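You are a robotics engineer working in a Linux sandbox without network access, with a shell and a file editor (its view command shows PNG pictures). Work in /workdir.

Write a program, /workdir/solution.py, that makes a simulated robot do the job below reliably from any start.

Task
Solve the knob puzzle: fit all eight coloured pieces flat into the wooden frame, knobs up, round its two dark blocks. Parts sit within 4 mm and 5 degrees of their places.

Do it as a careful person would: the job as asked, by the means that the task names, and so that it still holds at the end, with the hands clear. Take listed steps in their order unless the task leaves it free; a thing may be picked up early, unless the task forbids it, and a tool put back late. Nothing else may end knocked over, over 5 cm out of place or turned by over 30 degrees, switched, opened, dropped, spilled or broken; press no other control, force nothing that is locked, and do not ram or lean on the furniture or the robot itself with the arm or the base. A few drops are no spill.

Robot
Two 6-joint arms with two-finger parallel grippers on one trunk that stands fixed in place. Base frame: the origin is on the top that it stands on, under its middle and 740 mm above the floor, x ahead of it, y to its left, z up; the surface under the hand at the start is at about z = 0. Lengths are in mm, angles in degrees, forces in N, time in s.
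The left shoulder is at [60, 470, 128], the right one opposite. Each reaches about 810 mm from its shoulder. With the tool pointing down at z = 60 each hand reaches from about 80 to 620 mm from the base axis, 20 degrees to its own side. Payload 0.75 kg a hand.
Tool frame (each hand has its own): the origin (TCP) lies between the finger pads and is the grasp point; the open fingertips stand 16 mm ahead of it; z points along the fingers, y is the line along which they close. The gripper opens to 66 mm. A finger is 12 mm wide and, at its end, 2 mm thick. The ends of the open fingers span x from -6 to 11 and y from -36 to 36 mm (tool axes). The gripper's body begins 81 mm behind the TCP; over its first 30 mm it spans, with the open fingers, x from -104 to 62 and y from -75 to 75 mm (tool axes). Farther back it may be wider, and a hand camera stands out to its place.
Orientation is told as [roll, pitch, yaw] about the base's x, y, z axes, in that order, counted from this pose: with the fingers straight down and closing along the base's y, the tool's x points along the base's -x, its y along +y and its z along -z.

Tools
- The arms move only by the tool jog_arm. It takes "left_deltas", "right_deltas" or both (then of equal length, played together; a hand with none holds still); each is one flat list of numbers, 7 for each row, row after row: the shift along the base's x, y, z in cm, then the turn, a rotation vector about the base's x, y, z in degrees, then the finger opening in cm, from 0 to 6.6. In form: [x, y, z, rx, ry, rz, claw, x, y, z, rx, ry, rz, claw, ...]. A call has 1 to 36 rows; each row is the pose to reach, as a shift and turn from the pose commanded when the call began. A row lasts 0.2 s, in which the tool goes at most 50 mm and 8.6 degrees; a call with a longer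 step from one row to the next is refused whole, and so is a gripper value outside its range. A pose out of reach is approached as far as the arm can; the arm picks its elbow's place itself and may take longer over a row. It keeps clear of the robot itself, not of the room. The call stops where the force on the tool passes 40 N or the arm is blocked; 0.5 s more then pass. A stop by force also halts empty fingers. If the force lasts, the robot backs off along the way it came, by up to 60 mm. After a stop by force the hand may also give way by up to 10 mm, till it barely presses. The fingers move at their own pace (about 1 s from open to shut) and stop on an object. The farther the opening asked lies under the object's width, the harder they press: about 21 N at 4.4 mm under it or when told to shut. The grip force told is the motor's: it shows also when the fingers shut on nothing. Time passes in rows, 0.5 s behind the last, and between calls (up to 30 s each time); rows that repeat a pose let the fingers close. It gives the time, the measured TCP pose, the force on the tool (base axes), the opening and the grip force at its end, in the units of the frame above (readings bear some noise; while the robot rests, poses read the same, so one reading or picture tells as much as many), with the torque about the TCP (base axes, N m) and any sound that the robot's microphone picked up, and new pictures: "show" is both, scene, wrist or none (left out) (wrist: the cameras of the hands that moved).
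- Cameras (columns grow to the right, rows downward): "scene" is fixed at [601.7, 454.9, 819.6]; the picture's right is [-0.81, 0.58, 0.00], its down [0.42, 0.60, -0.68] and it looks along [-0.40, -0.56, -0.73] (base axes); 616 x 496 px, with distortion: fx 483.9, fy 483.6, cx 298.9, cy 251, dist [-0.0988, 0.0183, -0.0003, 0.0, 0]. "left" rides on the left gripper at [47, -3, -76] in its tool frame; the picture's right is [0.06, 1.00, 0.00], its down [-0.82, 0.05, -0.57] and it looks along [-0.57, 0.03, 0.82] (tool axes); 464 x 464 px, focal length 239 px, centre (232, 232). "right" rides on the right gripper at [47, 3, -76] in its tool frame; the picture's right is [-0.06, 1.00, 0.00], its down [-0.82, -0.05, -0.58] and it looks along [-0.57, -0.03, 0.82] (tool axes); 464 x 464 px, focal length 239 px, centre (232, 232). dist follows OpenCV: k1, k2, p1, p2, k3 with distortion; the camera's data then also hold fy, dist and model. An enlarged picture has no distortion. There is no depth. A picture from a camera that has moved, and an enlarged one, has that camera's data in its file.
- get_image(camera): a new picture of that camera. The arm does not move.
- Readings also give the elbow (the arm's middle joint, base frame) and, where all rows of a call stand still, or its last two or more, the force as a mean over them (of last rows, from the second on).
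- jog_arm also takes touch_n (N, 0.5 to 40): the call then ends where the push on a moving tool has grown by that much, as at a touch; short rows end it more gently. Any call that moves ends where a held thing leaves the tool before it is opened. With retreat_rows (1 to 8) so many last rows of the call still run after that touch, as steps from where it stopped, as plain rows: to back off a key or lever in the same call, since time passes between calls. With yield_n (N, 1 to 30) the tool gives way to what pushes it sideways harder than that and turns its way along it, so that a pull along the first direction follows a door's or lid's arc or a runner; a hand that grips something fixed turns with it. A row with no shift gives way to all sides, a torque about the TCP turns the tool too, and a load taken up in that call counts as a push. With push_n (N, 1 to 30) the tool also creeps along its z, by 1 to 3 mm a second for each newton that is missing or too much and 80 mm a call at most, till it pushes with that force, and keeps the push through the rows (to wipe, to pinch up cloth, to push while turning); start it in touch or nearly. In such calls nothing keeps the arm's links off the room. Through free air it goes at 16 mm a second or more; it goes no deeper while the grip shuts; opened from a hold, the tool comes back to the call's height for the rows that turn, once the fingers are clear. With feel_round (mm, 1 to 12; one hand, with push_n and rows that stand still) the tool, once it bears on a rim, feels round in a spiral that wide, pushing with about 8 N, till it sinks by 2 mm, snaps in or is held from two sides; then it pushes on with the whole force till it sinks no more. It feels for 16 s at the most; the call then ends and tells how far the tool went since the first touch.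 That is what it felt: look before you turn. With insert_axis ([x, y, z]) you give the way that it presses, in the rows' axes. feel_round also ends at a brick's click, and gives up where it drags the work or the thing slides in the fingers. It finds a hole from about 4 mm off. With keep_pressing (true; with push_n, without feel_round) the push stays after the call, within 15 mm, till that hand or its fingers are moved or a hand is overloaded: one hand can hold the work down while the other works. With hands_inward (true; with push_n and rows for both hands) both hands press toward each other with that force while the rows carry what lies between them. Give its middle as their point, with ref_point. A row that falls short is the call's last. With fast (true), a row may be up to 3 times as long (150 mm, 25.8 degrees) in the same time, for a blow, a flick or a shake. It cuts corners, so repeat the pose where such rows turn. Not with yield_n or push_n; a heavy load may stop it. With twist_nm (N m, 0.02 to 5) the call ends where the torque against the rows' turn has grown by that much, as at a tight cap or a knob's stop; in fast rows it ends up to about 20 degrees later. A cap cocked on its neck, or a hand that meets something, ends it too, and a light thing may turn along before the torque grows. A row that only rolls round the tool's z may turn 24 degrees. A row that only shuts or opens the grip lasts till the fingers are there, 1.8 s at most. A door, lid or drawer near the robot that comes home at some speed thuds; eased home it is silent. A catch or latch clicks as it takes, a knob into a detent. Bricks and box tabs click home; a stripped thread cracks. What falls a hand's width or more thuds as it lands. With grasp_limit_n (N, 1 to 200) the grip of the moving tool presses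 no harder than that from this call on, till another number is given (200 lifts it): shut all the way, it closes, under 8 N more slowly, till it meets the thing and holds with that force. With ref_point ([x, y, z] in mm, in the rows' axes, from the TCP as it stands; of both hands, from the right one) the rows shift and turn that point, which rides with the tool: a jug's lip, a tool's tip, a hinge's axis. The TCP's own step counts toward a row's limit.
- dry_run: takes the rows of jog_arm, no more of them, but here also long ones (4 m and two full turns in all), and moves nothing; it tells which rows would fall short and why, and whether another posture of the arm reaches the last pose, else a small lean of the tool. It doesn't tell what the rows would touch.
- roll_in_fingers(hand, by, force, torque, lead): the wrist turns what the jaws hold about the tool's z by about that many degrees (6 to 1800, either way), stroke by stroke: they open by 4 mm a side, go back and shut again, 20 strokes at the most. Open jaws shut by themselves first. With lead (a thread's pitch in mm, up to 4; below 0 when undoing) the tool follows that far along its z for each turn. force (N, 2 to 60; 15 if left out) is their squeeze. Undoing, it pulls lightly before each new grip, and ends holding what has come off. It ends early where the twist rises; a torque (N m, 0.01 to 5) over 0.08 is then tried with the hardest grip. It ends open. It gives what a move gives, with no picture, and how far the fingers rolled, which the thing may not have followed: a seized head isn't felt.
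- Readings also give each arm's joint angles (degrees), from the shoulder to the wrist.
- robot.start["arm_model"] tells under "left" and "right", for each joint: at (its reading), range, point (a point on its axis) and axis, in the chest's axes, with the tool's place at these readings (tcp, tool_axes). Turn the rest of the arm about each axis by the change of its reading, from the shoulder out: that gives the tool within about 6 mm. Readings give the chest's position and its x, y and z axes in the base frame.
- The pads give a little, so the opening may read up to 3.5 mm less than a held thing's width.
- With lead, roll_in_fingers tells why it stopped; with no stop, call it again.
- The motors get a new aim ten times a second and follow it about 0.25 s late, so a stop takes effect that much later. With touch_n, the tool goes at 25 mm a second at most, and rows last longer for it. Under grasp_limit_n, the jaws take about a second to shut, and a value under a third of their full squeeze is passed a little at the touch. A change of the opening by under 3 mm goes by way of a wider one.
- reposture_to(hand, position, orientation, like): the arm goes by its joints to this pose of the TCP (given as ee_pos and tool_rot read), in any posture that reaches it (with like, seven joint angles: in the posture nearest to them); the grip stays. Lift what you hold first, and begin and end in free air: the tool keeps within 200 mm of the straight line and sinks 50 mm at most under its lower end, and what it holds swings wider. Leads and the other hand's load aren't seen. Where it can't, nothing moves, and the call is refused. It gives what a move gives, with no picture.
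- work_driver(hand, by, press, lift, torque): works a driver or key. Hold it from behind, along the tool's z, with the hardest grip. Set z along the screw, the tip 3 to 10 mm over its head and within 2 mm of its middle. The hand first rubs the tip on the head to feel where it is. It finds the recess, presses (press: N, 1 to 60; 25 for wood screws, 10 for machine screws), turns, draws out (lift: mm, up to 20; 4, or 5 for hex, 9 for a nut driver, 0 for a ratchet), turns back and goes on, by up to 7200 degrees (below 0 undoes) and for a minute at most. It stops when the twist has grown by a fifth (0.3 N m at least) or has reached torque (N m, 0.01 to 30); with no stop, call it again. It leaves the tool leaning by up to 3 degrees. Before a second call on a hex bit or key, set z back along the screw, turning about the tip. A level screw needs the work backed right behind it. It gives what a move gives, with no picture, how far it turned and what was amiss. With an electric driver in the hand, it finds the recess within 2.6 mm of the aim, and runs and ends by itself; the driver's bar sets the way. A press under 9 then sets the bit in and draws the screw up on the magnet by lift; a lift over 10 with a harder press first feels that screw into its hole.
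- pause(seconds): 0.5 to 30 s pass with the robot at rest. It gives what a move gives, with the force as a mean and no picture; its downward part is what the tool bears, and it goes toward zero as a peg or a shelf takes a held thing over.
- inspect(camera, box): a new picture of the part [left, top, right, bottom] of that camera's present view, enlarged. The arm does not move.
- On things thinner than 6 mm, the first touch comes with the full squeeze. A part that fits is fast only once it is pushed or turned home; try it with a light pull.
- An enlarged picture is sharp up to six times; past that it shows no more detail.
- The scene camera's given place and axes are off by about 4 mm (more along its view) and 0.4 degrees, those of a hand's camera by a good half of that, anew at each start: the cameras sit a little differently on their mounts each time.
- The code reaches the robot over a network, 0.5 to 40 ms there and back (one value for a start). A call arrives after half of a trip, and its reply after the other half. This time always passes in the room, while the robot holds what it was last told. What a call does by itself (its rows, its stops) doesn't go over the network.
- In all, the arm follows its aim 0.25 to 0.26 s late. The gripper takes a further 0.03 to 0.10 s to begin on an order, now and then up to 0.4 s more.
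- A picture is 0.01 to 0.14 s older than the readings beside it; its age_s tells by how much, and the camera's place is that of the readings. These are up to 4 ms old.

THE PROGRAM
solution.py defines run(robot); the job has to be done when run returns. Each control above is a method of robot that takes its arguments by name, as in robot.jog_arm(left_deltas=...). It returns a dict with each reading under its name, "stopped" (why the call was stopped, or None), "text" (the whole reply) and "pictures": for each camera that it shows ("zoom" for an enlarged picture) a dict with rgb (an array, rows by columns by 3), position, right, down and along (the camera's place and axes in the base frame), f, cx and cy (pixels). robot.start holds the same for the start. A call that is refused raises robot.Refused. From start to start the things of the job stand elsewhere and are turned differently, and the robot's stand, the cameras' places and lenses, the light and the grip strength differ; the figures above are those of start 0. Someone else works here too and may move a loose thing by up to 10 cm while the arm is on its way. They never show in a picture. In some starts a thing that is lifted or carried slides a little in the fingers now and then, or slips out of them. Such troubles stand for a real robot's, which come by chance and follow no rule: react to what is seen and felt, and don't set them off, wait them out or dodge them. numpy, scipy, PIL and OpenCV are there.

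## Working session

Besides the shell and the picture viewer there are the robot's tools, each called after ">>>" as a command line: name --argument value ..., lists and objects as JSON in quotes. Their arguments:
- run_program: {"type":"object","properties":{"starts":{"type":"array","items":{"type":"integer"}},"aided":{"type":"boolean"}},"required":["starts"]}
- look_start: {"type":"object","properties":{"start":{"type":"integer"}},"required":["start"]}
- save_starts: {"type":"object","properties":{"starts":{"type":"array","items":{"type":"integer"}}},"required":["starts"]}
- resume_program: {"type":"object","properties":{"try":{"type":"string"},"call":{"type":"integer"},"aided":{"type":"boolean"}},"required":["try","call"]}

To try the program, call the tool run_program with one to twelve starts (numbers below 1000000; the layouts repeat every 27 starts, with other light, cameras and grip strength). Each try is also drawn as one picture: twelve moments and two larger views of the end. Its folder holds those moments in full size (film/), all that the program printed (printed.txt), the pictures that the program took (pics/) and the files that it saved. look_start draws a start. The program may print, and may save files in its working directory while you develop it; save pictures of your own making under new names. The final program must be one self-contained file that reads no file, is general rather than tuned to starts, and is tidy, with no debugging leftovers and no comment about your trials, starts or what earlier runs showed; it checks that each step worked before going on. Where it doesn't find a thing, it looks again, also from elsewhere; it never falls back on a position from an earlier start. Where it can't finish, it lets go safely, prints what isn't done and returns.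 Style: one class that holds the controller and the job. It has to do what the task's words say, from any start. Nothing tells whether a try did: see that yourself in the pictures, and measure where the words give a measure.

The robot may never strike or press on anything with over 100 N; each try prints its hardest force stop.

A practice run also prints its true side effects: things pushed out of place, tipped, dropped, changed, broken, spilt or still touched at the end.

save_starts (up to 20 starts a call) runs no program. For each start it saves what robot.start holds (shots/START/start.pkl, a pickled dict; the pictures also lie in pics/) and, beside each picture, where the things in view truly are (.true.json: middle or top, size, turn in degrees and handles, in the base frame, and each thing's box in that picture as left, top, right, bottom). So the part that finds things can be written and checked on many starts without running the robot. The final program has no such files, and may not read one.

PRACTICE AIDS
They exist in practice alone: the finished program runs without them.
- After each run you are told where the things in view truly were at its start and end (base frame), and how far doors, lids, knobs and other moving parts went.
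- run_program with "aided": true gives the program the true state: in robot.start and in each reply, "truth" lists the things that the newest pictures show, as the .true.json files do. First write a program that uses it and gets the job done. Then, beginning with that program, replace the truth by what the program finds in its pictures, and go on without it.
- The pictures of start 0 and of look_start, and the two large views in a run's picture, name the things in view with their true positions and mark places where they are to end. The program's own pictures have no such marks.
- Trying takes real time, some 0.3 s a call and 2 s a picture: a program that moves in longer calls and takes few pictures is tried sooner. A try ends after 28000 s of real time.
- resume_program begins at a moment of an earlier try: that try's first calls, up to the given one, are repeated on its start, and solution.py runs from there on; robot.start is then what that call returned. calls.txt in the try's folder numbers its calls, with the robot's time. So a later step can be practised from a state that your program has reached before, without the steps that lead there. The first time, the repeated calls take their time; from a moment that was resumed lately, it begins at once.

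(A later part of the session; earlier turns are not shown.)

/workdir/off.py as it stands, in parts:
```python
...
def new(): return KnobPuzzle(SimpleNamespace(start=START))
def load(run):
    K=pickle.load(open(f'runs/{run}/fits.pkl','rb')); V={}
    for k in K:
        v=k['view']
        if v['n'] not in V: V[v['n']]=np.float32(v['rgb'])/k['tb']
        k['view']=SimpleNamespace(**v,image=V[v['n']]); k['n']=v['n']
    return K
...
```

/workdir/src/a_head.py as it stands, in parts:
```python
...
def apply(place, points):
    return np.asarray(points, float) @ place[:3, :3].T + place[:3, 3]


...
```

```bash
cd /workdir && cat src/f_job.py
```

```text
    # ------------------------------------------------------------------ looking round

    def remember(self, name, place):
        """Note where a thing lies; the free part of the table is at least that large."""
        self.places[name] = place
        (x, y, _), margin = self.middle_of(name), 90 if name == "frame" else 40
        self.extent = np.maximum(self.extent, (x + margin, margin - y, y))

    def rise(self, hand):
        """Back a hand out of the things on the table."""
        tool = self.tool(hand)
        if tool[2, 3] < TRAVEL_HEIGHT - 20:
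            self.move(hand, tool @ pose((0, 0, (tool[2, 3] - TRAVEL_HEIGHT) / -tool[2, 2])), 20)

    def park(self, hand):
        """Raise a hand and take it out of the way."""
        if not self.arms[hand].parked:
            self.rise(hand)
            self.travel(hand, self.upright(hand, PARKING[hand]))
            self.anchor(hand)
            self.arms[hand].parked = True

    def upright(self, hand, position):
        """The tool pointing down at this position, with the wrist unturned."""
        return pose(position, (0, 0, self.heading(hand, np.array(position)))) @ TOOL_DOWN

    def hand_view(self, hand):
        view = self.view(hand)
        if not view.arm.mount_known and view.opening > 60:
            self.find_mount(view)
        return view

    def scan(self, view, names):
        """Look for these things all over a view, and return those that were not found."""
        missing = []
        for name in names:
            for guess in self.search(view, name, np.array([360.0, -240.0]), 420, yaw_gap=180):
                middle = apply(guess, (*self.models[name].middle, 0))
                fit = self.locate(self.zoom(view, guess, self.models[name]), name, middle, 30)
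                if fit:
                    self.remember(name, levelled(fit.place))
                    break
            else:
                missing.append(name)
        return missing

    def search_table(self, names):
        """Look for these things with the hand cameras from several places."""
        for hand, x, y in LOOKOUTS:
            if names:
                self.park("left" if hand == "right" else "right")
                self.rise(hand)
                self.set_claw(hand, WIDE)
                self.travel(hand, self.upright(hand, (x, y, 230)))
                names = self.scan(self.hand_view(hand), names)

    def unseated(self):
        return [name for name in PIECES if name not in self.seated]

    def survey(self):
        """Find the frame and the loose pieces afresh, with the arms out of the way."""
        for hand in self.arms:
            self.park(hand)
        view = self.view("scene")
        self.find_walls(view)
        self.places = {}
        if "frame" in self.scan(view, ["frame"] + self.unseated()):
            self.search_table(["frame"])
        if "frame" not in self.places:
            raise RuntimeError("the frame is not to be seen")

    def in_frame(self, but=None):
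        """The poses of the frame and of the pieces seated in it."""
        frame = self.places["frame"]
        return {"frame": frame, **{name: frame @ seat for name, seat in self.seated.items() if name != but}}

    def overview(self, leans=(0, 12, -12, 24, -24)):
        """Measure the frame and the pieces in it from above, and level the wrist's readings on it."""
        arm, frame = self.arms["right"], self.places["frame"]
        self.park("left")
        self.rise("right")
        self.set_claw("right", WIDE)
        now = yaw_of(self.tool("right") @ TOOL_DOWN)
        options = [(abs(lean) / 10 + abs(turn) / 200,
                    lying(*frame[:2, 3], now + turn) @ pose(turn=(0, lean, 0)) @ TOOL_DOWN @ pose((12, 0, -160)))
                   for turn in range(-180, 180, 20) for lean in leans]
        self.travel("right", min(options, key=lambda option: option[0] + self.strain("right", option[1]))[1])
        view = self.hand_view("right")
        fit = self.locate(view, "frame", frame[:2, 3], 130)
        if not fit or norm((fit.place - frame)[:2, 3]) > 40:
            raise RuntimeError("the frame is not where it was")
        view = self.zoom(view, fit.place, self.models["frame"])
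        fit = self.fit(view, "frame", fit.place, (5, 5, 5, 2, 2, 2), reaches=(3, 2, 1))
        spin, seen = wrap(yaw_of(frame) - yaw_of(fit.place)), inv(view.pose) @ fit.place
        if arm.tilt_doubt > 1 and abs(spin) < 10:
            arm.spin -= spin
        arm.lean += apply(lying(0, 0, -self.heading("right", self.tool("right")[:3, 3])),
                          turn_of(levelled(fit.place) @ inv(fit.place)))
        arm.tilt_doubt, view.pose = 0.6, self.tool("right") @ arm.mount
        self.remember("frame", view.pose @ seen)
        self.audit(view)

    def seat_of(self, view, name):
        """A piece's pose in the frame if the view shows it flat in its slot, else None."""
        model, frame, others = self.models[name], self.places["frame"], self.in_frame(but=name)
        flat = self.fit(view, name, frame @ self.seated.get(name, model.slot), (2, 2, 0.05, 0.05, 0.05, 2),
                        others, (4, 3, 2, 1))
        free = self.fit(view, name, flat.place, (4, 4, 6, 6, 6, 3), others, (4, 3, 2, 1))
        cells, seat = np.c_[model.cells, np.zeros(len(model.cells))], inv(frame) @ flat.place
        aside = norm(apply(seat, cells) - apply(model.slot, cells), axis=1).max()
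        above = apply(inv(frame) @ free.place, cells)[:, 2].max() - FRAME_FLOOR
        return seat if flat.share > 0.5 and aside < 3.2 and (above < 4 or free.score < 1.2 * flat.score) else None

    def audit(self, view):
        """Tell from a view of the frame which pieces are seated, and where others lie on it."""
        doubtful = [name for name in PIECES if name not in self.places or self.on_frame(name)]
        for name in doubtful:
            self.places.pop(name, None)
            self.seated[name] = self.seat_of(view, name)
            if self.seated[name] is None:
                del self.seated[name]
        for name in doubtful:
            if name not in self.seated:
                fit = self.locate(view, name, self.places["frame"][:2, 3], 110, (FRAME_FLOOR, 22), self.in_frame())
                if fit:
                    self.remember(name, fit.place)

    # ------------------------------------------------------------------ handling a piece

    def pick(self, name, plan):
        """Grip a piece by its knob and lift it. False if it lay elsewhere than planned."""
        hand, arm = plan.hand, self.arms[plan.hand]
        planned, middle = self.places[name], self.middle_of(name)
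        heights, others = ((0, FRAME_FLOOR, 22), self.in_frame()) if self.on_frame(name) else ((0,), None)
        self.rise(hand)
        self.set_claw(hand, WIDE)
        self.travel(hand, self.lookout(planned @ plan.grasp))
        fit = self.locate(self.hand_view(hand), name, middle, 120, heights, others)
        if not fit:
            raise RuntimeError(f"the {name} piece is not where it was")
        self.remember(name, fit.place)
        change = inv(planned) @ fit.place
        if norm(change[:2, 3]) > 35 or abs(yaw_of(change)) > 20 or np.isinf(self.effort(hand, fit.place, plan.grasp)):
            return False
        arm.claw = NARROW
        for gap in (32, 14):
            goal = fit.place @ plan.grasp @ pose((0, 0, -gap))
            self.move(hand, goal)
            self.settle(hand, goal, (0, 0, 0), 2.0)
            flat = tilt_of(fit.place) < 2.5 + arm.tilt_doubt
            tilt = arm.tilt_doubt if flat else 5
            fit = self.refit(self.view(hand, HAND_ZOOM), name, levelled(fit.place) if flat else fit.place,
                             (8, 8, 5, tilt, tilt, 5), others)
            if fit.share < 0.5:
                raise RuntimeError(f"the {name} piece was lost from sight")
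            self.remember(name, fit.place)
        self.move(hand, fit.place @ plan.grasp)
        self.settle(hand, fit.place @ plan.grasp, (0, 0, 0), 1.2)
        self.set_claw(hand, SHUT)
        arm.held, arm.grip = name, inv(self.tool(hand)) @ self.places.pop(name)
        arm.origin = raised(levelled(fit.place), CARRY_HEIGHT) @ plan.grasp
        self.check_grip(hand, self.view(hand, HAND_ZOOM), others)
        self.move(hand, raised(self.tool(hand), 20), 8)
        self.move(hand, arm.origin, 15)
        return True

    def holds(self, hand):
        return self.arms[hand].held and 6 < self.arms[hand].opening < 16

    def check_grip(self, hand, view, others=None):
        """Measure how the held piece sits in the fingers."""
        arm = self.arms[hand]
        if not self.holds(hand):
            raise RuntimeError(f"the {arm.held} piece's knob is not between the fingers")
        fit = self.refit(view, arm.held, self.tool(hand) @ arm.grip, (2, 2, 0.7, 0.7, 0.7, 3), others)
        if fit.share < 0.5:
            raise RuntimeError(f"the {arm.held} piece is not seen in the fingers")
        arm.grip = inv(self.tool(hand)) @ fit.place

    def lower(self, hand, place, height, step):
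        """Lower the held piece in steps from this height over a place until it rests. Return the height reached."""
        arm = self.arms[hand]
        point = apply(arm.grip, (*self.models[arm.held].middle, 0))
        for aim in np.arange(height - step, -20, -step):
            self.trim(hand, raised(place, aim) @ inv(arm.grip), point, learn=False)
            height = apply(self.tool(hand), point)[2] - place[2, 3]
            if height > aim + 4:
                break
        return height

    def release(self, hand):
        """Stop pressing, open the fingers and draw them back from the knob."""
        arm = self.arms[hand]
        self.follow(hand, [arm.joints], learn=False)
        self.set_claw(hand, NARROW)
        arm.held = None
        self.move(hand, self.tool(hand) @ pose((0, 0, -30)))

    def put_down(self, hand):
        """Set the held piece on a free spot of the table."""
        arm, spot = self.arms[hand], self.free_spot(hand)
        self.travel(hand, raised(spot, CARRY_HEIGHT) @ inv(arm.grip))
        self.check_grip(hand, self.view(hand, HAND_ZOOM))
        self.move(hand, raised(spot, 14) @ inv(arm.grip))
        self.lower(hand, spot, 14, 3)
        self.remember(arm.held, levelled(self.tool(hand) @ arm.grip))
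        self.release(hand)

    def line_up(self, name, height, tolerance):
        """Look at the held piece and the frame, and bring the piece to this height over its slot."""
        arm = self.arms["right"]
        view = self.view("right")
        self.check_grip("right", view)
        fit = self.fit(view, "frame", levelled(self.places["frame"]), (3, 3, 2 if height > 30 else 0.4, 0.3, 0.3, 1),
                       {name: self.tool("right") @ arm.grip})
        if fit.share < 0.55 or fit.doubt[:2].max() > 0.8:
            raise RuntimeError("the frame is not where it was")
        self.places["frame"] = fit.place
        goal = raised(fit.place @ self.models[name].slot, height) @ inv(arm.grip)
        point = apply(arm.grip, (*self.models[name].middle, 0))
        if np.isinf(self.strain("right", goal)):
            raise RuntimeError(f"the {name} piece has slid too far in the fingers")
        self.move("right", goal, 8)
        self.settle("right", goal, point, tolerance)

    def insert(self, name):
        """Carry the held piece over its slot, line it up by sight and lower it in."""
        arm, slot = self.arms["right"], self.models[name].slot
        self.travel("right", raised(self.places["frame"] @ slot, APPROACH) @ inv(arm.grip))
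        self.line_up(name, APPROACH - 8, 1.2)
        self.line_up(name, HOVER + 5, 1.0)
        for _ in range(3):
            self.line_up(name, HOVER, 0.5)
            if self.lower("right", self.places["frame"] @ slot, HOVER, 2.5) < 5:
                self.release("right")
                self.seated[name] = slot
                return
            self.move("right", raised(self.places["frame"] @ slot, HOVER + 5) @ inv(arm.grip), 8, learn=False)
        raise RuntimeError(f"the {name} piece does not go in")

    def handle(self, name):
        """Bring a piece into its slot, by way of a free spot on the table where one grasp will not do."""
        for _ in range(6):
            self.setbacks.append((name, None, 0))
            plan = self.plan_grasp(name)
            self.setbacks[-1] = (name, plan.hand, plan.yaw)
            if self.pick(name, plan):
                if plan.direct and tilt_of(self.arms[plan.hand].grip @ plan.grasp) < 8:
                    return self.insert(name)
                self.put_down(plan.hand)
            self.setbacks.pop()
        self.setbacks.append((name, plan.hand, plan.yaw))

    # ------------------------------------------------------------------ the job

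    def urgency(self, name):
        """Pieces on the frame come first, awkward and far ones last."""
        far = norm(self.middle_of(name) - SHOULDERS["right"]) > 580
        above = 3 + self.middle_of(name)[2] / 100 if self.on_frame(name) else 0
        return above - 0.5 * far - sum(setback[0] == name for setback in self.setbacks)

    def advance(self):
        """Check the frame, then seat one more piece. True once two views show all of them seated."""
        self.overview()
        if not self.unseated():
            self.overview(leans=(-24, 36))
        if not self.unseated():
            return True
        if len(self.places) == 1:
            self.survey()
            self.search_table([name for name in self.unseated() if name not in self.places])
        loose = [name for name in PIECES if name in self.places]
        if not loose:
            raise RuntimeError("a piece is not to be seen")
        self.handle(max(loose, key=self.urgency))
        return False

    def let_go(self, hand):
        """Empty a hand where it is, setting down what it holds."""
        arm = self.arms[hand]
        if self.holds(hand):
            place = levelled(self.tool(hand) @ arm.grip)
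            self.lower(hand, raised(place, -place[2, 3]), place[2, 3], 3)
        if arm.held or arm.claw == SHUT:
            self.release(hand)

    def recover(self):
        """After a failed step, put a held piece back on the table and look at everything anew."""
        for hand, arm in self.arms.items():
            origin, arm.origin = arm.origin, None
            if self.holds(hand) and origin is not None:
                self.move(hand, raised(self.tool(hand), max(0, (origin - self.tool(hand))[2, 3] + 10)))
                self.travel(hand, origin)
                self.scan(self.view("scene"), list(self.places))
                self.put_down(hand)
            self.let_go(hand)
        self.survey()

    def solve(self):
        """Seat the pieces one by one, starting over from a fresh look whenever a step fails."""
        failures, fresh, done = (RuntimeError, ValueError, self.robot.Refused), False, False
        for _ in range(ROUNDS):
            try:
                if not fresh:
                    self.recover()
                fresh, done = True, self.advance()
            except failures as failure:
                print(f"Looking again, since {failure}.")
                fresh = False
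            if done:
                break
        for hand, step in itertools.product(self.arms, (self.let_go, self.park)):
            try:
                step(hand)
            except failures as failure:
                print(f"Not done: clearing the {hand} hand, since {failure}.")
        print("All eight pieces are seated." if done else f"Not done: seating {', '.join(self.unseated()) or 'unchecked'}.")


def run(robot):
    KnobPuzzle(robot).solve()
```

```bash
cd /workdir && cat dev.py && cat off.py && cat t12.py && cat ed.py
```

```text
import pickle,traceback,copy,os,sys,time
import main
from main import *
from vis import knob_of
np.set_printoptions(suppress=True,linewidth=200,precision=1)
def short(T): return f'[{T[0,3]:.1f} {T[1,3]:.1f} {T[2,3]:.1f} y{yaw_of(T):.1f} t{tilt_of(T):.1f}]'
def fs(f): return f'{short(f.place)} sh{f.share:.2f} n{f.count} sc{f.score:.0f}' if f else 'None'
class Spy:
    def __init__(s,r): s.r=r; s.start=r.start; s.n=0; s.truth={}; s.t=0; s.note(r.start); s.last=None
    def note(s,x):
        for t in x.get('truth',[]) or []:
            if 'puzzle' in t['name']: s.truth[t['name'].split()[0].replace('wooden','frame')]=dict(t,n=s.n)
        s.t=x.get('t',s.t)
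    def __getattr__(s,k):
        f=getattr(s.r,k)
        if not callable(f) or isinstance(f,type): return f
        def g(**kw):
            x=f(**kw); s.n+=1; s.note(x)
            if k=='jog_arm':
                s.last=x
                extra=[l for l in x['text'].split('\n') if l and not l.startswith(('t:','left_','right_','chest','truth')) and 'joints allow' not in l]
                if extra: OUT(f'{s.n:4d} SAYS',' | '.join(extra)[:250])
            if k=='dry_run' and 'fall short' in x['text']: OUT(f'   dry: {x["text"][:200]}')
            return x
        return g
LOG=open('dev.txt','w')
def OUT(*a): print(*a,file=LOG,flush=True)
class Dev(KnobPuzzle):
    keep=[]; trail=[]
    def P(s,*a): OUT(f'{s.robot.n:4d}',*a)
    def tr(s,name):
        t=s.robot.truth.get(name)
        return f"TRUE{np.array(knob_of(t))} z{t['foot_top_z'][0]:.0f} t{t['tilt']}"+('' if t['n']>=s.robot.n-1 else ' old') if t else ''
    def as_view(s,camera,picture):
        v=super().as_view(camera,picture); v.rgb=picture['rgb']; v.n=s.robot.n; return v
    def fit(s,view,name,guess,doubt,others=None,*a,**k):
        f=super().fit(view,name,guess,doubt,others,*a,**k)
        fr=sys._getframe(1); caller=fr.f_code.co_name
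        if caller=='refit': caller=fr.f_back.f_back.f_code.co_name
        s.trail.append(f)
        if caller in('line_up','overview'): s.P('    fit',caller,fs(f),np.round(f.doubt[:3],2).tolist())
        v=dict(view.__dict__); v.pop('image'); v['arm']=copy.copy(view.arm)
        s.keep.append(dict(view=v,name=name,guess=guess,doubt=doubt,others=others,fit=f,caller=caller,tb=s.table_colours[view.camera],seated=dict(s.seated),truth=s.robot.truth.get(name),frame=s.places.get('frame')))
        return f
    def refit(s,view,name,*a,**k):
        f=super().refit(view,name,*a,**k); c=sys._getframe(1).f_code.co_name; n,fr=s.trail[-2:]
        if c in('pick','check_grip'): s.P('   ',c,name,fs(f),'FREE' if f is fr else 'near',f'{fr.score/(n.score+1e-9):.2f} t{tilt_of(fr.place):.1f}',s.tr(name))
        return f
    def seat_of(s,view,name):
        r=super().seat_of(view,name); fl,fr=s.trail[-2:]; S=inv(s.places['frame']@s.models[name].slot)
        s.P('    seat' if r is not None else '    UNSEATED',name,fs(SimpleNamespace(**{**fl.__dict__,'place':S@fl.place})),'free',short(S@fr.place),f'{fr.score/(fl.score+1e-9):.2f}',s.tr(name)); return r
    def locate(s,view,name,*a,**k):
        f=super().locate(view,name,*a,**k); s.P('  locate',view.camera,name,fs(f),s.tr(name)); return f
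    def plan_grasp(s,name,*a,**k):
        t=time.process_time(); p=super().plan_grasp(name,*a,**k); s.P('PLAN',name,p.hand,p.yaw,f'lean {turn_of(pose(turn=(0,0,-p.yaw))@p.grasp@TOOL_DOWN)[1]:.0f}',p.direct,f'{p.cost:.1f} cpu{time.process_time()-t:.0f}'); return p
    def free_spot(s,hand):
        t=time.process_time(); p=super().free_spot(hand); s.P('SPOT',short(p),f'cpu{time.process_time()-t:.0f}'); return p
    def overview(s,*a,**k):
        super().overview(*a,**k); ar=s.arms['right']; s.P('OVERVIEW',short(s.places['frame']),ar.lean,round(ar.spin,1),ar.mount[:3,3],{a:int(b) for a,b in s.walls.items()},'seated',len(s.seated),'bias',np.round(ar.bias,2).tolist(),'drag',ar.drag)
    def settle(s,hand,goal,point,tol):
        n=s.robot.n; super().settle(hand,goal,point,tol)
        if tol<.9 or s.robot.n-n>4: s.P('    settle',tol,s.robot.n-n,s.error(hand,goal,point))
    def lower(s,hand,place,*a):
        s.lowering=place; s.steps=[]
        try: r=super().lower(hand,place,*a)
        finally: s.lowering=None
        s.P('  LOWER',s.arms[hand].held,f'{r:.1f}',*s.steps); return r
    def trim(s,hand,goal,*a,**k):
        super().trim(hand,goal,*a,**k)
        if getattr(s,'lowering',None) is not None:
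            d=inv(s.lowering)@s.tool(hand)@s.arms[hand].grip; s.steps.append(f"({d[0,3]:.1f} {d[1,3]:.1f} {d[2,3]:.1f} F{s.robot.last[hand+'_ft_force'][2]:.0f})")
    def advance(s):
        try: return super().advance()
        except Exception as e: s.P('TROUBLE',repr(e)); isinstance(e,RuntimeError) or OUT(traceback.format_exc()); raise
    def recover(s):
        try: return super().recover()
        except Exception as e: s.P('TROUBLE in recover',repr(e)); isinstance(e,RuntimeError) or OUT(traceback.format_exc()); raise
def run(robot,cls=Dev):
    k=cls(Spy(robot))
    try: k.solve()
    except Exception: OUT(traceback.format_exc()); print(traceback.format_exc()[-400:])
    print('seated',len(k.seated),'calls',k.robot.n)
    pickle.dump(k.keep,open('fits.pkl','wb'))
import pickle,copy
from main import *
from mont import mont
np.set_printoptions(suppress=True,linewidth=200,precision=2)
def short(T): return f'[{T[0,3]:.1f} {T[1,3]:.1f} {T[2,3]:.1f} y{yaw_of(T):.1f} t{tilt_of(T):.1f}]'
START=pickle.load(open('shots/0/start.pkl','rb'))
def new(): return KnobPuzzle(SimpleNamespace(start=START))
def load(run):
    K=pickle.load(open(f'runs/{run}/fits.pkl','rb')); V={}
    for k in K:
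        v=k['view']
        if v['n'] not in V: V[v['n']]=np.float32(v['rgb'])/k['tb']
        k['view']=SimpleNamespace(**v,image=V[v['n']]); k['n']=v['n']
    return K
def residuals(p,view,name,place,others,reach=1.5):
    kinds,points,pixels,normals,scale=p.outline(view,name,place,others or {})
    e=np.zeros(len(kinds));f=np.zeros(len(kinds),bool)
    for kind in set(kinds):
        s=kinds==kind; e[s],f[s]=p.find_edges(view,kind,pixels[s],normals[s],max(2,round(reach*np.median(scale))))
    return kinds,points,pixels,normals,scale,e,f
def draw(p,view,items,others,k=2,gain=1.3):
    im=cv2.resize(np.uint8(np.clip(view.rgb*gain,0,255)),None,fx=k,fy=k,interpolation=cv2.INTER_CUBIC)
    for name,place in items.items():
        kinds,points,pixels,normals,scale,e,f=residuals(p,view,name,place,others)
        for (u,v),ee,ff in zip(pixels,e,f):
            cv2.circle(im,(int((u+.5)*k*16-8),int((v+.5)*k*16-8)),20,(0,255,0) if ff and abs(ee)<1 else (255,0,255) if ff else (0,255,255),-1,cv2.LINE_AA,4)
    return im
from off import *
import sys
p=new(); ims=[]; cache={}
for spec in sys.argv[1:]:
    run,n,name,*c=spec.split(':')
    if run not in cache: cache={run:load(run)}
    K=[k for k in cache[run] if k['n']==int(n) and k['name']==name and (not c or k['caller']==c[0])]
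    k=K[0] if c or len(K)<3 else max(K,key=lambda k:k['fit'].share*k['fit'].score); p.seated=k['seated']; v=k['view']
    print(spec,k['caller'],short(k['fit'].place),k['fit'].share,v.size)
    im=draw(p,v,{name:k["fit"].place},k["others"],k=3)
    if name!="frame":
        px=p.project(v,apply(k["fit"].place,np.c_[p.models[name].cells,np.full(5,6)]))*3; c=(px.min(0)+px.max(0))/2; r=int(max(np.ptp(px,axis=0))/2*1.1+110); im=cv2.getRectSubPix(im,(2*r,2*r),tuple(map(float,c)))
    s=620/max(im.shape[:2]); im=cv2.resize(im,None,fx=s,fy=s,interpolation=cv2.INTER_AREA); o=np.zeros((620,620,3),np.uint8); o[:im.shape[0],:im.shape[1]]=im; ims.append(o)
while len(ims)%2 and len(ims)>1: ims.append(ims[0]*0)
cv2.imwrite('pics/m.png',(np.vstack([np.hstack(ims[i:i+2]) for i in range(0,len(ims),2)]) if len(ims)>1 else ims[0])[...,::-1])
def sub(f,*pairs):
    s=open(f).read()
    for a,b in pairs:
        assert s.count(a)==1,(f,a,s.count(a))
        s=s.replace(a,b)
    open(f,'w').write(s)
def between(f,a,b,new):
    s=open(f).read(); i=s.index(a); j=s.index(b,i) if b else len(s)
    open(f,'w').write(s[:i]+new+s[j:])
```

```bash
cd /workdir && ls runs | tail -20 && ls runs/019_start3 runs/019_start3/pics | head -60 && cat t15.py t16.py mont.py
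```

```text
009_start1
010_start1
010_start18
011_start18
012_start1
012_start18
013_start3
014_start3
015_start1
016_start1
017_start1
018_start12
018_start3
018_start6
019_start10
019_start11
019_start2
019_start21
019_start26
019_start3
runs/019_start3:
calls.txt
dev.txt
film
film.png
fits.pkl
pics
printed.txt
solution.py

runs/019_start3/pics:
000_left.json
000_left.png
000_right.json
000_right.png
000_scene.json
000_scene.png
008_scene.json
008_scene.png
009_zoom.json
009_zoom.png
010_zoom.json
010_zoom.png
011_zoom.json
011_zoom.png
012_zoom.json
012_zoom.png
013_zoom.json
013_zoom.png
014_zoom.json
014_zoom.png
015_zoom.json
015_zoom.png
016_zoom.json
016_zoom.png
017_zoom.json
017_zoom.png
023_right.json
023_right.png
025_zoom.json
025_zoom.png
032_right.json
032_right.png
037_zoom.json
037_zoom.png
040_zoom.json
040_zoom.png
046_zoom.json
046_zoom.png
056_right.json
056_right.png
059_right.json
059_right.png
065_right.json
065_right.png
090_right.json
090_right.png
092_zoom.json
092_zoom.png
099_right.json
from off import *
import sys,collections,main
p=new(); S=[]
for run in sys.argv[1:]:
    K=[k for k in load(run) if k['caller']=='seat_of' and k['doubt'][2]<1 and k['truth'] and k['truth']['foot_top_z'][0]==10]
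    S+=K[::2]
for main.GATE,main.MODE in((.45,1),(.38,1)):
    R=[]
    for k in S:
        v,n=k['view'],k['name']
        fl=p.fit(v,n,k['guess'],k['doubt'],k['others'],(4,3,2,1)); fr=p.fit(v,n,fl.place,(4,4,6,6,6,3),k['others'],(4,3,2,1))
        kinds,points,pixels,normals,scale,e,fo=residuals(p,v,n,fl.place,k['others'])
        m=p.models[n]; cells=np.c_[m.cells,np.zeros(5)]; z=apply(inv(k['frame'])@fr.place,cells)[:,2]-10
        R.append((fl.share,fl.count,fr.score/(fl.score+1e-9),z.mean(),z.max(),np.median((e/scale)[fo]),np.std((e/scale)[fo])))
    R=np.array(R); print(main.GATE,main.MODE,len(R),'share,count,ratio,zmean,zmax,bias,sd'); print(np.percentile(R,[1,10,50,90,99],axis=0))
from off import *
import sys,collections,main
p=new(); S=[]; main.GATE=.45
for run in sys.argv[1:]:
    S+=[k for k in load(run) if k['caller'] in('pick','check_grip','line_up','overview') and k['doubt'][3]<4 and k['fit'].share>.2 and not (k['caller'] in('pick','check_grip') and k['others'])][::3]
base={}
for main.MODE in(1,2):
    R=collections.defaultdict(list)
    for i,k in enumerate(S):
        v,n=k['view'],k['name']; p.seated=k['seated']
        f=p.fit(v,n,k['guess'],k['doubt'],k['others'])
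        kinds,points,pixels,normals,scale,e,fo=residuals(p,v,n,f.place,k['others'])
        base.setdefault(i,f.place)
        R[k['caller']].append((f.share,f.score/max(1,f.count),(f.place-base[i])[2,3],norm((f.place-base[i])[:2,3]),np.median((e/scale)[fo]),np.std((e/scale)[fo])))
    for c in R: print(main.MODE,c,len(R[c]),'share,sc/n,dz,dxy,bias,sd',*np.percentile(R[c],[2,15,50,98],axis=0).T)
import pickle,sys,cv2,numpy as np
def mont(ims,cols,fn,scale=1):
    h=max(i.shape[0] for i in ims);w=max(i.shape[1] for i in ims)
    rows=(len(ims)+cols-1)//cols
    M=np.zeros((rows*h,cols*w,3),np.uint8)
    for k,i in enumerate(ims): M[(k//cols)*h:(k//cols)*h+i.shape[0],(k%cols)*w:(k%cols)*w+i.shape[1]]=i
    if scale!=1: M=cv2.resize(M,None,fx=scale,fy=scale,interpolation=cv2.INTER_AREA if scale<1 else cv2.INTER_CUBIC)
    cv2.imwrite(fn,M[...,::-1])
```

```bash
cd /workdir && cut -c1-200 runs/019_start3/dev.txt | head -90
```

```text
   8   locate scene frame [369.5 -189.3 -0.0 y-89.8 t0.2] sh0.82 n289 sc272 TRUE[ 365. -190.  -90.] z0 t0
   9   locate scene red [420.9 92.6 -1.3 y54.9 t0.1] sh1.00 n92 sc90 TRUE[417.2  92.3  55. ] z0 t0
  10   locate scene pink [561.6 -160.8 -0.0 y18.6 t0.1] sh0.98 n86 sc82 TRUE[ 557. -161.   19.] z0 t0
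  11   locate scene yellow [366.7 -361.9 -0.2 y41.9 t0.1] sh0.99 n68 sc58 TRUE[ 361.6 -361.7   42. ] z0 t0
  12   locate scene blue [525.3 -344.6 0.1 y158.5 t0.1] sh0.99 n85 sc80 TRUE[ 520.  -345.5  158. ] z0 t0
  13   locate scene orange [279.8 -378.0 -0.3 y-164.9 t0.1] sh1.00 n83 sc72 TRUE[ 275.2 -378.3 -165. ] z0 t0
  14   locate scene purple [252.2 -491.7 -0.0 y-61.4 t0.0] sh0.99 n80 sc76 TRUE[ 246.9 -492.4  -61. ] z0 t0
  15   locate scene white [280.0 62.4 -0.4 y122.8 t0.1] sh0.91 n81 sc74 TRUE[275.9  62.2 123. ] z0 t0
  16   locate scene green [405.7 -11.1 0.4 y-178.0 t0.7] sh1.00 n90 sc88 TRUE[ 401.7  -12.4 -178. ] z0 t0
  21   locate right frame [377.0 -191.1 0.7 y-87.2 t3.9] sh0.97 n299 sc287 TRUE[ 365. -190.  -90.] z0 t0
  23     fit overview [377.0 -191.2 0.8 y-87.2 t4.1] sh0.93 n286 sc278 [0.08, 0.05, 0.14]
  23 OVERVIEW [366.5 -187.4 -0.1 y-89.8 t0.2] [ 3.8  1.6 -0. ] 2.6 [ 46.7   4.2 -77.5] {0: 752, 1: 594} seated 0 bias [-0.02, -0.17, 0.11, -0.01, -0.03, 0.02] drag [ 0.1 -0.1 -0.2  0.5 -0.1  0.3]
  24 PLAN yellow right 228 lean 0 True 0.7 cpu1
  29   locate right yellow [363.6 -361.6 0.1 y43.1 t0.1] sh1.00 n69 sc65 TRUE[ 361.6 -361.7   42. ] z0 t0
  33     pick yellow [363.1 -360.8 1.2 y43.4 t0.1] sh1.00 n62 sc60 near 1.02 t1.0 TRUE[ 361.6 -361.7   42. ] z0 t0
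  36     pick yellow [362.8 -360.5 1.8 y43.7 t0.0] sh1.00 n56 sc54 near 1.00 t1.1 TRUE[ 361.6 -361.7   42. ] z0 t0
  41     check_grip yellow [361.8 -360.1 1.9 y42.6 t0.2] sh1.00 n49 sc49 near 1.00 t0.5 TRUE[ 361.5 -361.6   41. ] z0 t0
  48     check_grip yellow [396.7 -226.4 56.6 y-90.0 t0.3] sh1.00 n49 sc44 near 1.01 t1.4 TRUE[ 395.2 -230.   -91. ] z55 t1
  48     fit line_up [365.5 -186.6 1.1 y-88.8 t0.0] sh1.00 n149 sc145 [0.1, 0.1, 0.65]
  51     check_grip yellow [396.6 -225.8 50.7 y-88.7 t0.2] sh1.00 n49 sc46 near 1.00 t0.7 TRUE[ 394.8 -230.   -89. ] z49 t1
  51     fit line_up [365.3 -186.7 1.2 y-88.8 t0.1] sh1.00 n145 sc142 [0.09, 0.09, 0.35]
  56     check_grip yellow [396.5 -226.1 31.2 y-88.4 t0.3] sh0.90 n44 sc42 near 0.98 t0.2 TRUE[ 396. -230.  -90.] z30 t1
  56     fit line_up [364.7 -186.6 1.4 y-88.6 t0.1] sh1.00 n132 sc127 [0.09, 0.08, 0.31]
  59     settle 0.5 2 [ 0.2  0.1 -0.6 -0.1  0.1  0.1]
  67   LOWER yellow -0.5 (1.0 -0.0 11.7 F-0) (-0.4 -0.3 9.9 F-1) (0.6 -0.9 6.4 F0) (0.5 -1.0 4.2 F-0) (0.1 -0.2 1.8 F-0) (-0.4 -0.0 -0.4 F-0) (-0.5 0.2 -0.5 F1) (-0.7 0.5 -0.6 F4)
  76   locate right frame [366.9 -186.0 0.9 y-89.7 t0.1] sh0.88 n335 sc323 TRUE[ 365. -190.  -90.] z0 t0
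  78     fit overview [367.1 -185.8 0.9 y-89.7 t0.1] sh0.78 n300 sc295 [0.06, 0.06, 0.17]
  78     seat yellow [-0.8 -0.6 -0.0 y-0.3 t0.0] sh0.99 n74 sc67 free [-0.6 -0.5 -0.6 y-0.5 t1.8] 1.00 TRUE[ 395. -229.  -90.] z10 t0
  78 OVERVIEW [366.7 -185.8 0.9 y-89.7 t0.0] [ 3.9  1.7 -0. ] 2.6 [ 46.7   4.2 -77.5] {0: 752, 1: 594} seated 1 bias [0.0, -0.12, 0.19, 0.04, -0.01, 0.04] drag [-0.1  0.1 -0.2  0.5  0.2 -0.1]
  79 PLAN blue right 240 lean 0 True 0.7 cpu1
  84   locate right blue [521.1 -343.1 0.8 y158.9 t0.2] sh0.99 n90 sc81 TRUE[ 520.  -345.5  158. ] z0 t0
  87     pick blue [521.1 -342.8 2.1 y159.3 t0.1] sh1.00 n82 sc77 near 1.00 t1.1 TRUE[ 520.  -345.5  158. ] z0 t0
  90     pick blue [521.1 -342.6 2.1 y159.5 t0.1] sh1.00 n80 sc77 near 1.00 t0.7 TRUE[ 520.  -345.5  158. ] z0 t0
  95     check_grip blue [520.9 -342.0 2.1 y160.2 t0.1] sh1.00 n65 sc63 near 1.00 t0.2 TRUE[ 519.9 -344.2  159. ] z0 t0
 101     check_grip blue [376.6 -186.2 60.5 y-89.4 t0.2] sh0.89 n58 sc55 near 1.02 t1.6 TRUE[ 375.2 -189.8  -91. ] z59 t1
 101     fit line_up [365.8 -185.5 0.8 y-88.9 t0.1] sh0.89 n186 sc177 [0.09, 0.08, 0.17]
 104     check_grip blue [376.5 -184.8 50.9 y-88.9 t0.2] sh0.88 n58 sc54 near 1.03 t1.7 TRUE[ 376. -189.  -90.] z49 t1
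 104     fit line_up [365.8 -185.4 0.9 y-88.9 t0.1] sh0.85 n169 sc162 [0.1, 0.08, 0.15]
 108     check_grip blue [376.0 -185.5 30.9 y-88.8 t0.3] sh0.88 n57 sc55 near 1.03 t1.8 TRUE[ 375. -190.  -90.] z29 t1
 108     fit line_up [365.6 -185.2 1.0 y-88.7 t0.2] sh0.90 n154 sc147 [0.12, 0.08, 0.16]
 110     settle 0.5 1 [ 0.3  0.2  0.   0.2 -0.2  0.1]
 118   LOWER blue 0.3 (0.1 -0.2 12.0 F-0) (-0.7 0.8 9.4 F-0) (-0.3 0.3 7.8 F-1) (-0.6 0.2 5.5 F-1) (-0.2 0.1 2.3 F-1) (-0.7 0.3 1.9 F-0) (-1.4 0.8 0.6 F3) (-2.1 1.1 0.4 F5)
 127   locate right frame [366.5 -186.2 1.1 y-89.8 t0.2] sh0.84 n373 sc355 TRUE[ 365. -190.  -90.] z0 t0
 129     fit overview [366.5 -186.2 1.2 y-89.7 t0.0] sh0.77 n341 sc321 [0.07, 0.05, 0.16]
 129     seat yellow [-0.2 -0.6 -0.0 y-1.4 t0.0] sh0.91 n68 sc62 free [0.4 -0.7 -2.0 y-1.4 t3.3] 1.09 TRUE[ 394.3 -230.   -92. ] z10 t0
 129     UNSEATED blue [-2.3 1.2 -0.0 y-3.0 t0.0] sh0.89 n81 sc70 free [-3.0 0.9 -1.4 y-3.2 t2.6] 1.10 TRUE[ 376.5 -187.5  -93. ] z10 t0
 129   locate right blue [377.5 -183.6 9.9 y-92.9 t0.3] sh0.88 n80 sc74 TRUE[ 376.5 -187.5  -93. ] z10 t0
 129 OVERVIEW [366.4 -186.2 1.2 y-89.7 t0.0] [ 3.9  1.7 -0. ] 2.6 [ 46.7   4.2 -77.5] {0: 752, 1: 594} seated 1 bias [0.04, -0.11, 0.26, 0.03, -0.19, 0.04] drag [-0.2 -0.   0.2 -0.4  0.7  0. ]
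 130 PLAN blue right 168 lean 0 True 0.7 cpu1
 135   locate right blue [377.2 -183.1 10.6 y-92.1 t0.1] sh0.74 n66 sc59 TRUE[ 376.5 -187.5  -93. ] z10 t0
 138     pick blue [377.6 -180.5 12.1 y-92.4 t16.3] sh0.73 n60 sc52 FREE 1.24 t16.3 TRUE[ 376.5 -187.5  -93. ] z10 t0
 141     pick blue [374.3 -176.8 13.7 y-95.4 t23.5] sh0.48 n31 sc29 FREE 1.40 t23.5 TRUE[ 376.5 -187.5  -93. ] z10 t0
 141 TROUBLE RuntimeError('the blue piece was lost from sight')
 147   locate scene frame [369.6 -189.3 0.1 y-89.8 t0.2] sh0.74 n317 sc302 TRUE[ 365. -190.  -90.] z0 t0
 148   locate scene red [420.9 92.6 -1.3 y54.9 t0.2] sh1.00 n92 sc90 TRUE[417.2  92.3  55. ] z0 t0
 149   locate scene pink [561.6 -160.8 0.0 y18.6 t0.1] sh0.97 n85 sc81 TRUE[ 557. -161.   19.] z0 t0
 150   locate scene blue [379.4 -193.4 0.1 y-93.4 t0.1] sh0.82 n73 sc71 TRUE[ 376.5 -187.5  -93. ] z10 t0
 151   locate scene orange [279.8 -378.0 -0.3 y-164.9 t0.1] sh1.00 n83 sc72 TRUE[ 275.2 -378.3 -165. ] z0 t0
 152   locate scene purple [252.2 -491.8 -0.1 y-61.4 t0.1] sh0.99 n80 sc77 TRUE[ 246.9 -492.4  -61. ] z0 t0
 153   locate scene white [280.0 62.4 -0.4 y122.8 t0.1] sh0.91 n81 sc75 TRUE[275.9  62.2 123. ] z0 t0
 154   locate scene green [405.7 -11.1 0.4 y-178.0 t0.7] sh1.00 n90 sc89 TRUE[ 401.7  -12.4 -178. ] z0 t0
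 159   locate right frame [366.3 -186.1 1.0 y-89.7 t0.3] sh0.89 n343 sc323 TRUE[ 365. -190.  -90.] z0 t0
 161     fit overview [366.5 -186.0 1.0 y-89.7 t0.1] sh0.88 n340 sc316 [0.07, 0.05, 0.14]
 161     seat yellow [-0.3 -0.2 -0.0 y-1.2 t0.0] sh0.81 n64 sc59 free [-0.1 -0.1 -0.4 y-1.7 t1.3] 1.08 TRUE[ 394.3 -230.   -92. ] z10 t0
 161     UNSEATED blue [-2.2 1.4 0.0 y-3.3 t0.0] sh0.87 n79 sc72 free [-2.4 2.3 -2.5 y-3.8 t2.2] 1.04 TRUE[ 376.5 -187.5  -93. ] z10 t0
 161   locate right blue [378.8 -183.5 9.8 y-93.3 t0.1] sh0.91 n83 sc76 TRUE[ 376.5 -187.5  -93. ] z10 t0
 161 OVERVIEW [366.8 -185.9 1.0 y-89.7 t0.0] [ 3.8  1.6 -0. ] 2.6 [ 46.7   4.2 -77.5] {0: 752, 1: 594} seated 1 bias [0.01, 0.06, 0.01, -0.01, -0.06, 0.04] drag [-0.2  0.   0.1 -0.4  0.6 -0.2]
 162 PLAN blue right 120 lean 0 True 0.8 cpu1
 167   locate right blue [377.5 -183.3 11.2 y-92.7 t0.0] sh0.93 n85 sc77 TRUE[ 376.5 -187.5  -93. ] z10 t0
 170     pick blue [377.4 -182.7 10.1 y-92.4 t0.1] sh0.92 n60 sc57 near 1.03 t3.3 TRUE[ 376.5 -187.5  -93. ] z10 t0
 173     pick blue [377.5 -182.8 9.5 y-92.2 t0.0] sh0.93 n55 sc53 near 1.01 t1.2 TRUE[ 376.5 -187.5  -93. ] z10 t0
 177     check_grip blue [377.7 -183.1 9.6 y-91.8 t0.1] sh0.93 n39 sc38 near 1.05 t2.2 TRUE[ 376.5 -188.5  -93. ] z10 t0
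 183     check_grip blue [377.0 -183.5 58.8 y-88.7 t0.3] sh0.93 n38 sc36 near 1.15 t3.5 TRUE[ 375. -189.  -90.] z59 t0
 183     fit line_up [365.7 -185.4 1.0 y-89.0 t0.2] sh0.88 n225 sc211 [0.09, 0.09, 0.12]
 186     check_grip blue [375.4 -184.3 51.6 y-88.5 t0.2] sh0.93 n39 sc36 near 1.07 t2.7 TRUE[ 374. -189.  -90.] z52 t0
 186     fit line_up [365.7 -185.4 0.9 y-88.9 t0.2] sh0.89 n221 sc209 [0.09, 0.08, 0.11]
 190     check_grip blue [376.6 -184.3 30.5 y-89.3 t0.8] sh0.93 n39 sc37 near 1.07 t4.7 TRUE[ 375.2 -189.8  -91. ] z31 t0
 190     fit line_up [365.4 -185.4 0.9 y-88.7 t0.4] sh0.89 n188 sc179 [0.09, 0.08, 0.1]
 191     settle 0.5 0 [ 0.2  0.2  0.4  0.   0.1 -0.2]
 200   LOWER blue -2.0 (0.1 -0.4 12.3 F-0) (0.1 -0.4 9.5 F-0) (-0.5 0.6 7.3 F-1) (0.3 -1.0 3.7 F-0) (-0.6 -0.2 1.5 F-1) (-0.2 -0.6 -0.8 F-1) (-0.9 0.3 -1.6 F1) (-0.6 0.4 -1.9 F3) (-0.9 0.7 -2.0 F6)
 209   locate right frame [366.8 -185.7 1.2 y-89.6 t0.3] sh0.83 n391 sc367 TRUE[ 365. -190.  -90.] z0 t0
 211     fit overview [366.9 -185.7 1.2 y-89.7 t0.1] sh0.76 n359 sc338 [0.07, 0.05, 0.14]
 211     seat yellow [0.0 -0.4 -0.0 y-0.8 t0.0] sh0.90 n72 sc64 free [0.3 -0.1 -0.8 y-0.9 t1.2] 1.05 TRUE[ 394.2 -230.   -91. ] z10 t0
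 211     seat blue [-0.9 0.3 -0.0 y0.5 t0.0] sh0.90 n82 sc75 free [-1.4 1.6 -3.0 y0.0 t2.2] 1.13 TRUE[ 374.8 -189.2  -89. ] z10 t0
 211 OVERVIEW [367.1 -186.1 1.2 y-89.7 t0.0] [ 3.7  1.6 -0. ] 2.6 [ 46.7   4.2 -77.5] {0: 752, 1: 594} seated 2 bias [-0.04, -0.03, 0.24, 0.03, -0.04, -0.03] drag [-0.1  0.   0.  -0.5  0.7  0.1]
 212 PLAN orange right 120 lean 10 True 1.6 cpu1
 217   locate right orange [274.0 -382.6 -2.5 y-163.9 t0.1] sh0.86 n77 sc70 TRUE[ 275.2 -378.3 -165. ] z0 t0
 220     pick orange [273.8 -381.7 -0.5 y-163.4 t0.0] sh0.85 n67 sc66 near 1.14 t4.4 TRUE[ 275.2 -378.3 -165. ] z0 t0
 223     pick orange [274.0 -381.0 -0.3 y-163.1 t0.0] sh0.87 n59 sc60 near 1.00 t0.4 TRUE[ 275.2 -378.3 -165. ] z0 t0
 227     check_grip orange [274.1 -380.1 -0.1 y-162.8 t0.2] sh0.98 n60 sc58 near 1.00 t1.4 TRUE[ 275.2 -377.3 -165. ] z0 t0
```

```bash
cd /workdir && cat > t17.py <<'EOF'
from off import *
import sys,collections,main
# held piece consistency: pose in camera frame, relative to first check on the table
def seqs(run):
    K=[k for k in load(run) if k['caller']=='check_grip' and k['doubt'][3]<4]
    out=[]
    for k in K:
        if k['view'].focal[0]>300 and k['truth'] and k['truth']['foot_top_z'][0]<12: out.append([k])
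        elif out and out[-1][0]['name']==k['name']: out[-1].append(k)
    return [s for s in out if len(s)>1 and not s[0]['others']]
if __name__=='__main__':
    p=new()
    for run in sys.argv[1:]:
        for s in seqs(run):
            c0=inv(s[0]['view'].pose)@s[0]['fit'].place; m=p.models[s[0]['name']]; cells=np.c_[m.cells,np.zeros(5)]
            line=f"{run} {s[0]['name']:7s} n{s[0]['n']} sh{s[0]['fit'].share:.2f}"
            for k in s[1:]:
                d=inv(c0)@inv(k['view'].pose)@k['fit'].place; e=apply(d,cells)-cells
                line+=f" | {k['n']} {norm(e[:,:2],axis=1).max():.1f} z{e[:,2].mean():.1f} sh{k['fit'].share:.2f}"
            print(line[:230])
EOF
python3 t17.py 019_start3 019_start2 019_start10 019_start11 019_start21 019_start26
```

```text
019_start3 yellow  n41 sh1.00 | 48 0.2 z-0.1 sh1.00 | 51 0.2 z-0.2 sh1.00 | 56 0.1 z-0.1 sh0.90
019_start3 blue    n95 sh1.00 | 101 0.2 z-0.1 sh0.89 | 104 0.1 z-0.3 sh0.88 | 108 0.2 z-0.1 sh0.88
019_start3 orange  n227 sh0.98 | 233 0.1 z0.0 sh0.98 | 237 0.1 z0.1 sh1.00 | 240 0.1 z0.2 sh0.90
019_start3 purple  n280 sh1.00 | 286 1.4 z-0.1 sh0.86 | 290 1.4 z-0.1 sh0.88 | 294 1.5 z0.1 sh0.95 | 304 1.6 z0.2 sh0.84 | 314 1.6 z0.2 sh0.98
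019_start3 red     n353 sh0.82 | 360 0.2 z-0.4 sh0.98 | 375 0.3 z-0.5 sh0.89
019_start3 pink    n420 sh1.00 | 427 0.2 z0.1 sh1.00 | 431 0.2 z0.2 sh0.96 | 435 0.3 z0.3 sh0.85 | 446 0.3 z0.4 sh0.98
019_start3 white   n535 sh1.00 | 541 0.4 z-0.1 sh1.00 | 544 0.4 z-0.1 sh0.98 | 547 0.3 z-0.2 sh1.00
019_start3 green   n588 sh1.00 | 595 0.1 z0.1 sh0.98 | 598 0.1 z0.3 sh0.75 | 602 0.8 z1.5 sh0.88
019_start3 red     n639 sh1.00 | 646 0.2 z0.0 sh0.82 | 649 0.2 z0.1 sh0.83 | 652 0.2 z0.1 sh0.94
019_start2 red     n42 sh0.91 | 48 0.3 z0.1 sh0.95 | 51 0.3 z0.1 sh0.94 | 54 0.4 z0.1 sh0.92
019_start2 pink    n92 sh1.00 | 98 0.4 z-0.3 sh0.85 | 102 0.4 z-0.6 sh0.92 | 107 0.2 z-0.7 sh0.81
019_start2 yellow  n148 sh0.98 | 154 0.1 z-0.4 sh1.00 | 157 0.2 z-0.5 sh1.00 | 160 0.1 z-0.6 sh1.00
019_start2 blue    n198 sh1.00 | 205 0.1 z0.1 sh0.74 | 208 0.1 z0.1 sh0.65 | 211 1.4 z-0.3 sh0.56
019_start2 orange  n250 sh0.87 | 256 0.3 z0.1 sh0.85 | 259 0.4 z-0.1 sh0.81 | 262 1.3 z-0.6 sh0.75
019_start2 purple  n311 sh0.96 | 318 0.2 z0.0 sh0.94 | 321 0.1 z0.1 sh0.81 | 325 0.1 z0.2 sh0.88
019_start2 green   n471 sh1.00 | 477 0.1 z0.1 sh1.00 | 481 0.1 z0.1 sh1.00 | 484 0.1 z0.1 sh1.00 | 498 0.3 z0.3 sh1.00
019_start2 purple  n685 sh0.96 | 691 0.9 z-0.3 sh0.77 | 694 1.0 z-0.1 sh0.79 | 697 1.4 z0.1 sh0.83
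019_start2 white   n759 sh0.67 | 765 0.4 z-0.1 sh0.92 | 768 0.3 z-0.1 sh0.87 | 772 0.2 z-0.2 sh0.80
019_start10 red     n40 sh1.00 | 48 0.1 z-0.1 sh1.00 | 52 0.1 z-0.3 sh1.00 | 56 0.1 z-0.3 sh1.00
019_start10 pink    n101 sh1.00 | 107 0.3 z-0.2 sh1.00 | 111 0.1 z-0.1 sh1.00 | 115 0.2 z-0.3 sh0.95 | 122 0.7 z-0.4 sh1.00 | 131 1.2 z-0.4 sh0.89 | 161 1.5 z-0.1 sh0.91
019_start10 yellow  n204 sh1.00 | 210 0.3 z0.1 sh0.94 | 214 0.5 z-1.5 sh0.95 | 229 0.4 z-1.5 sh0.97
019_start10 blue    n275 sh0.94 | 282 0.9 z-0.3 sh0.90 | 286 0.5 z-0.5 sh0.76 | 289 0.6 z-0.5 sh0.71
019_start10 orange  n327 sh0.82 | 333 0.4 z-0.3 sh0.77 | 336 0.2 z-0.6 sh0.74 | 339 1.8 z-0.9 sh0.66
019_start10 purple  n377 sh1.00 | 383 0.1 z-0.0 sh1.00 | 396 0.1 z-0.0 sh1.00
019_start10 green   n444 sh0.97 | 452 0.7 z-0.0 sh0.93 | 456 0.4 z-0.2 sh0.95 | 459 0.2 z-0.2 sh1.00
019_start10 white   n501 sh1.00 | 508 0.2 z-0.0 sh1.00
019_start10 white   n539 sh0.90 | 547 0.2 z-0.0 sh0.91 | 551 0.2 z-0.0 sh0.96 | 554 0.3 z0.0 sh0.81 | 563 0.8 z0.8 sh0.72
019_start10 pink    n607 sh1.00 | 615 0.1 z-0.0 sh0.83 | 619 0.1 z-0.0 sh0.96 | 623 0.2 z-0.1 sh1.00
019_start10 yellow  n666 sh1.00 | 672 0.3 z-0.2 sh0.84 | 675 0.4 z-0.3 sh0.86 | 679 0.3 z-0.1 sh0.84
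019_start10 purple  n766 sh0.98 | 772 0.2 z-0.0 sh0.86 | 777 0.2 z-0.0 sh0.84 | 781 0.2 z0.2 sh0.86
019_start11 pink    n39 sh0.98 | 45 0.4 z0.2 sh0.86 | 48 0.2 z0.3 sh0.84 | 52 0.1 z0.4 sh0.88
019_start11 yellow  n93 sh1.00 | 99 0.4 z-0.2 sh0.93 | 103 0.4 z-0.3 sh0.98 | 106 0.5 z-0.2 sh0.98
019_start11 blue    n144 sh1.00 | 150 0.1 z-0.6 sh0.98 | 153 0.1 z-0.7 sh0.98 | 156 0.1 z-0.7 sh0.91
019_start11 orange  n193 sh0.74 | 199 0.4 z0.0 sh0.85 | 202 0.5 z0.1 sh0.85 | 205 0.4 z0.1 sh0.85
019_start11 purple  n249 sh0.98 | 256 2.5 z-0.1 sh0.38 | 260 6.1 z-1.2 sh0.80 | 264 6.3 z-1.2 sh0.88 | 274 8.2 z-1.5 sh1.00
019_start11 red     n315 sh1.00 | 321 0.2 z-0.0 sh0.85 | 325 0.4 z-0.0 sh0.83 | 329 0.3 z-0.0 sh1.00
019_start11 white   n372 sh1.00 | 378 0.1 z-0.0 sh1.00
019_start11 white   n408 sh0.82 | 415 0.4 z-0.2 sh0.94 | 419 0.4 z-0.2 sh0.92 | 422 0.0 z-0.1 sh0.83
019_start11 green   n514 sh1.00 | 520 0.4 z0.4 sh1.00
019_start11 green   n550 sh1.00 | 557 2.7 z-0.0 sh0.93 | 561 2.6 z-0.2 sh0.93 | 565 2.4 z-0.1 sh0.79
019_start21 red     n40 sh0.95 | 46 1.9 z-0.7 sh0.70 | 50 1.6 z-1.0 sh0.71 | 53 1.8 z-1.1 sh0.77
019_start21 pink    n91 sh1.00 | 97 0.2 z0.1 sh0.93 | 101 0.3 z0.2 sh0.91 | 104 0.1 z0.1 sh0.76
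019_start21 yellow  n142 sh0.96 | 149 0.9 z0.0 sh0.96 | 152 0.9 z-0.0 sh0.96 | 155 0.9 z-0.0 sh1.00
019_start21 blue    n192 sh1.00 | 198 0.1 z0.0 sh0.67 | 201 0.2 z0.1 sh0.67 | 205 0.1 z-0.0 sh0.69
019_start21 orange  n245 sh0.86 | 251 1.0 z-0.1 sh0.84 | 254 1.0 z0.0 sh0.82 | 258 0.8 z-0.3 sh0.84
019_start21 purple  n299 sh1.00 | 305 1.9 z0.0 sh0.86 | 308 2.0 z0.0 sh0.80 | 311 2.0 z0.2 sh0.78
019_start21 green   n400 sh1.00 | 406 0.0 z-0.2 sh0.80 | 410 0.2 z-0.4 sh0.85 | 413 0.1 z-0.1 sh0.95
019_start21 white   n513 sh0.92 | 519 0.5 z-0.3 sh0.93
019_start21 white   n545 sh0.63 | 552 1.2 z-1.2 sh0.90 | 555 1.0 z-1.7 sh0.87 | 558 1.0 z-1.7 sh0.82 | 567 0.8 z-1.5 sh0.78
019_start26 red     n39 sh1.00 | 45 2.1 z0.0 sh1.00 | 48 2.1 z0.1 sh1.00 | 51 2.1 z0.0 sh1.00 | 60 2.2 z0.1 sh1.00
019_start26 pink    n100 sh0.98 | 106 0.4 z-0.3 sh0.79 | 109 0.6 z-2.5 sh0.98 | 112 0.7 z-2.4 sh0.89
019_start26 yellow  n151 sh1.00 | 158 0.2 z-0.1 sh1.00 | 161 0.2 z-0.0 sh0.98 | 164 0.2 z0.1 sh1.00
019_start26 blue    n202 sh0.98 | 208 0.1 z-0.1 sh0.55 | 211 2.3 z5.4 sh0.80 | 214 2.2 z5.5 sh0.82
019_start26 orange  n252 sh1.00 | 259 0.1 z-0.0 sh1.00 | 262 0.1 z-0.0 sh1.00 | 266 0.2 z0.1 sh0.89
019_start26 purple  n303 sh1.00 | 309 0.3 z-0.2 sh1.00
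019_start26 purple  n337 sh0.91 | 343 0.3 z-0.2 sh0.88 | 347 0.4 z-0.2 sh0.88 | 350 0.5 z-0.2 sh0.88
019_start26 white   n443 sh0.98 | 449 0.2 z-0.1 sh1.00
019_start26 white   n476 sh0.86 | 482 0.2 z0.1 sh0.95 | 485 0.2 z0.2 sh0.93 | 488 0.1 z0.0 sh0.88
019_start26 green   n528 sh1.00 | 534 2.0 z-0.5 sh0.91 | 538 2.0 z-0.8 sh0.88 | 541 2.0 z-0.9 sh0.98
```

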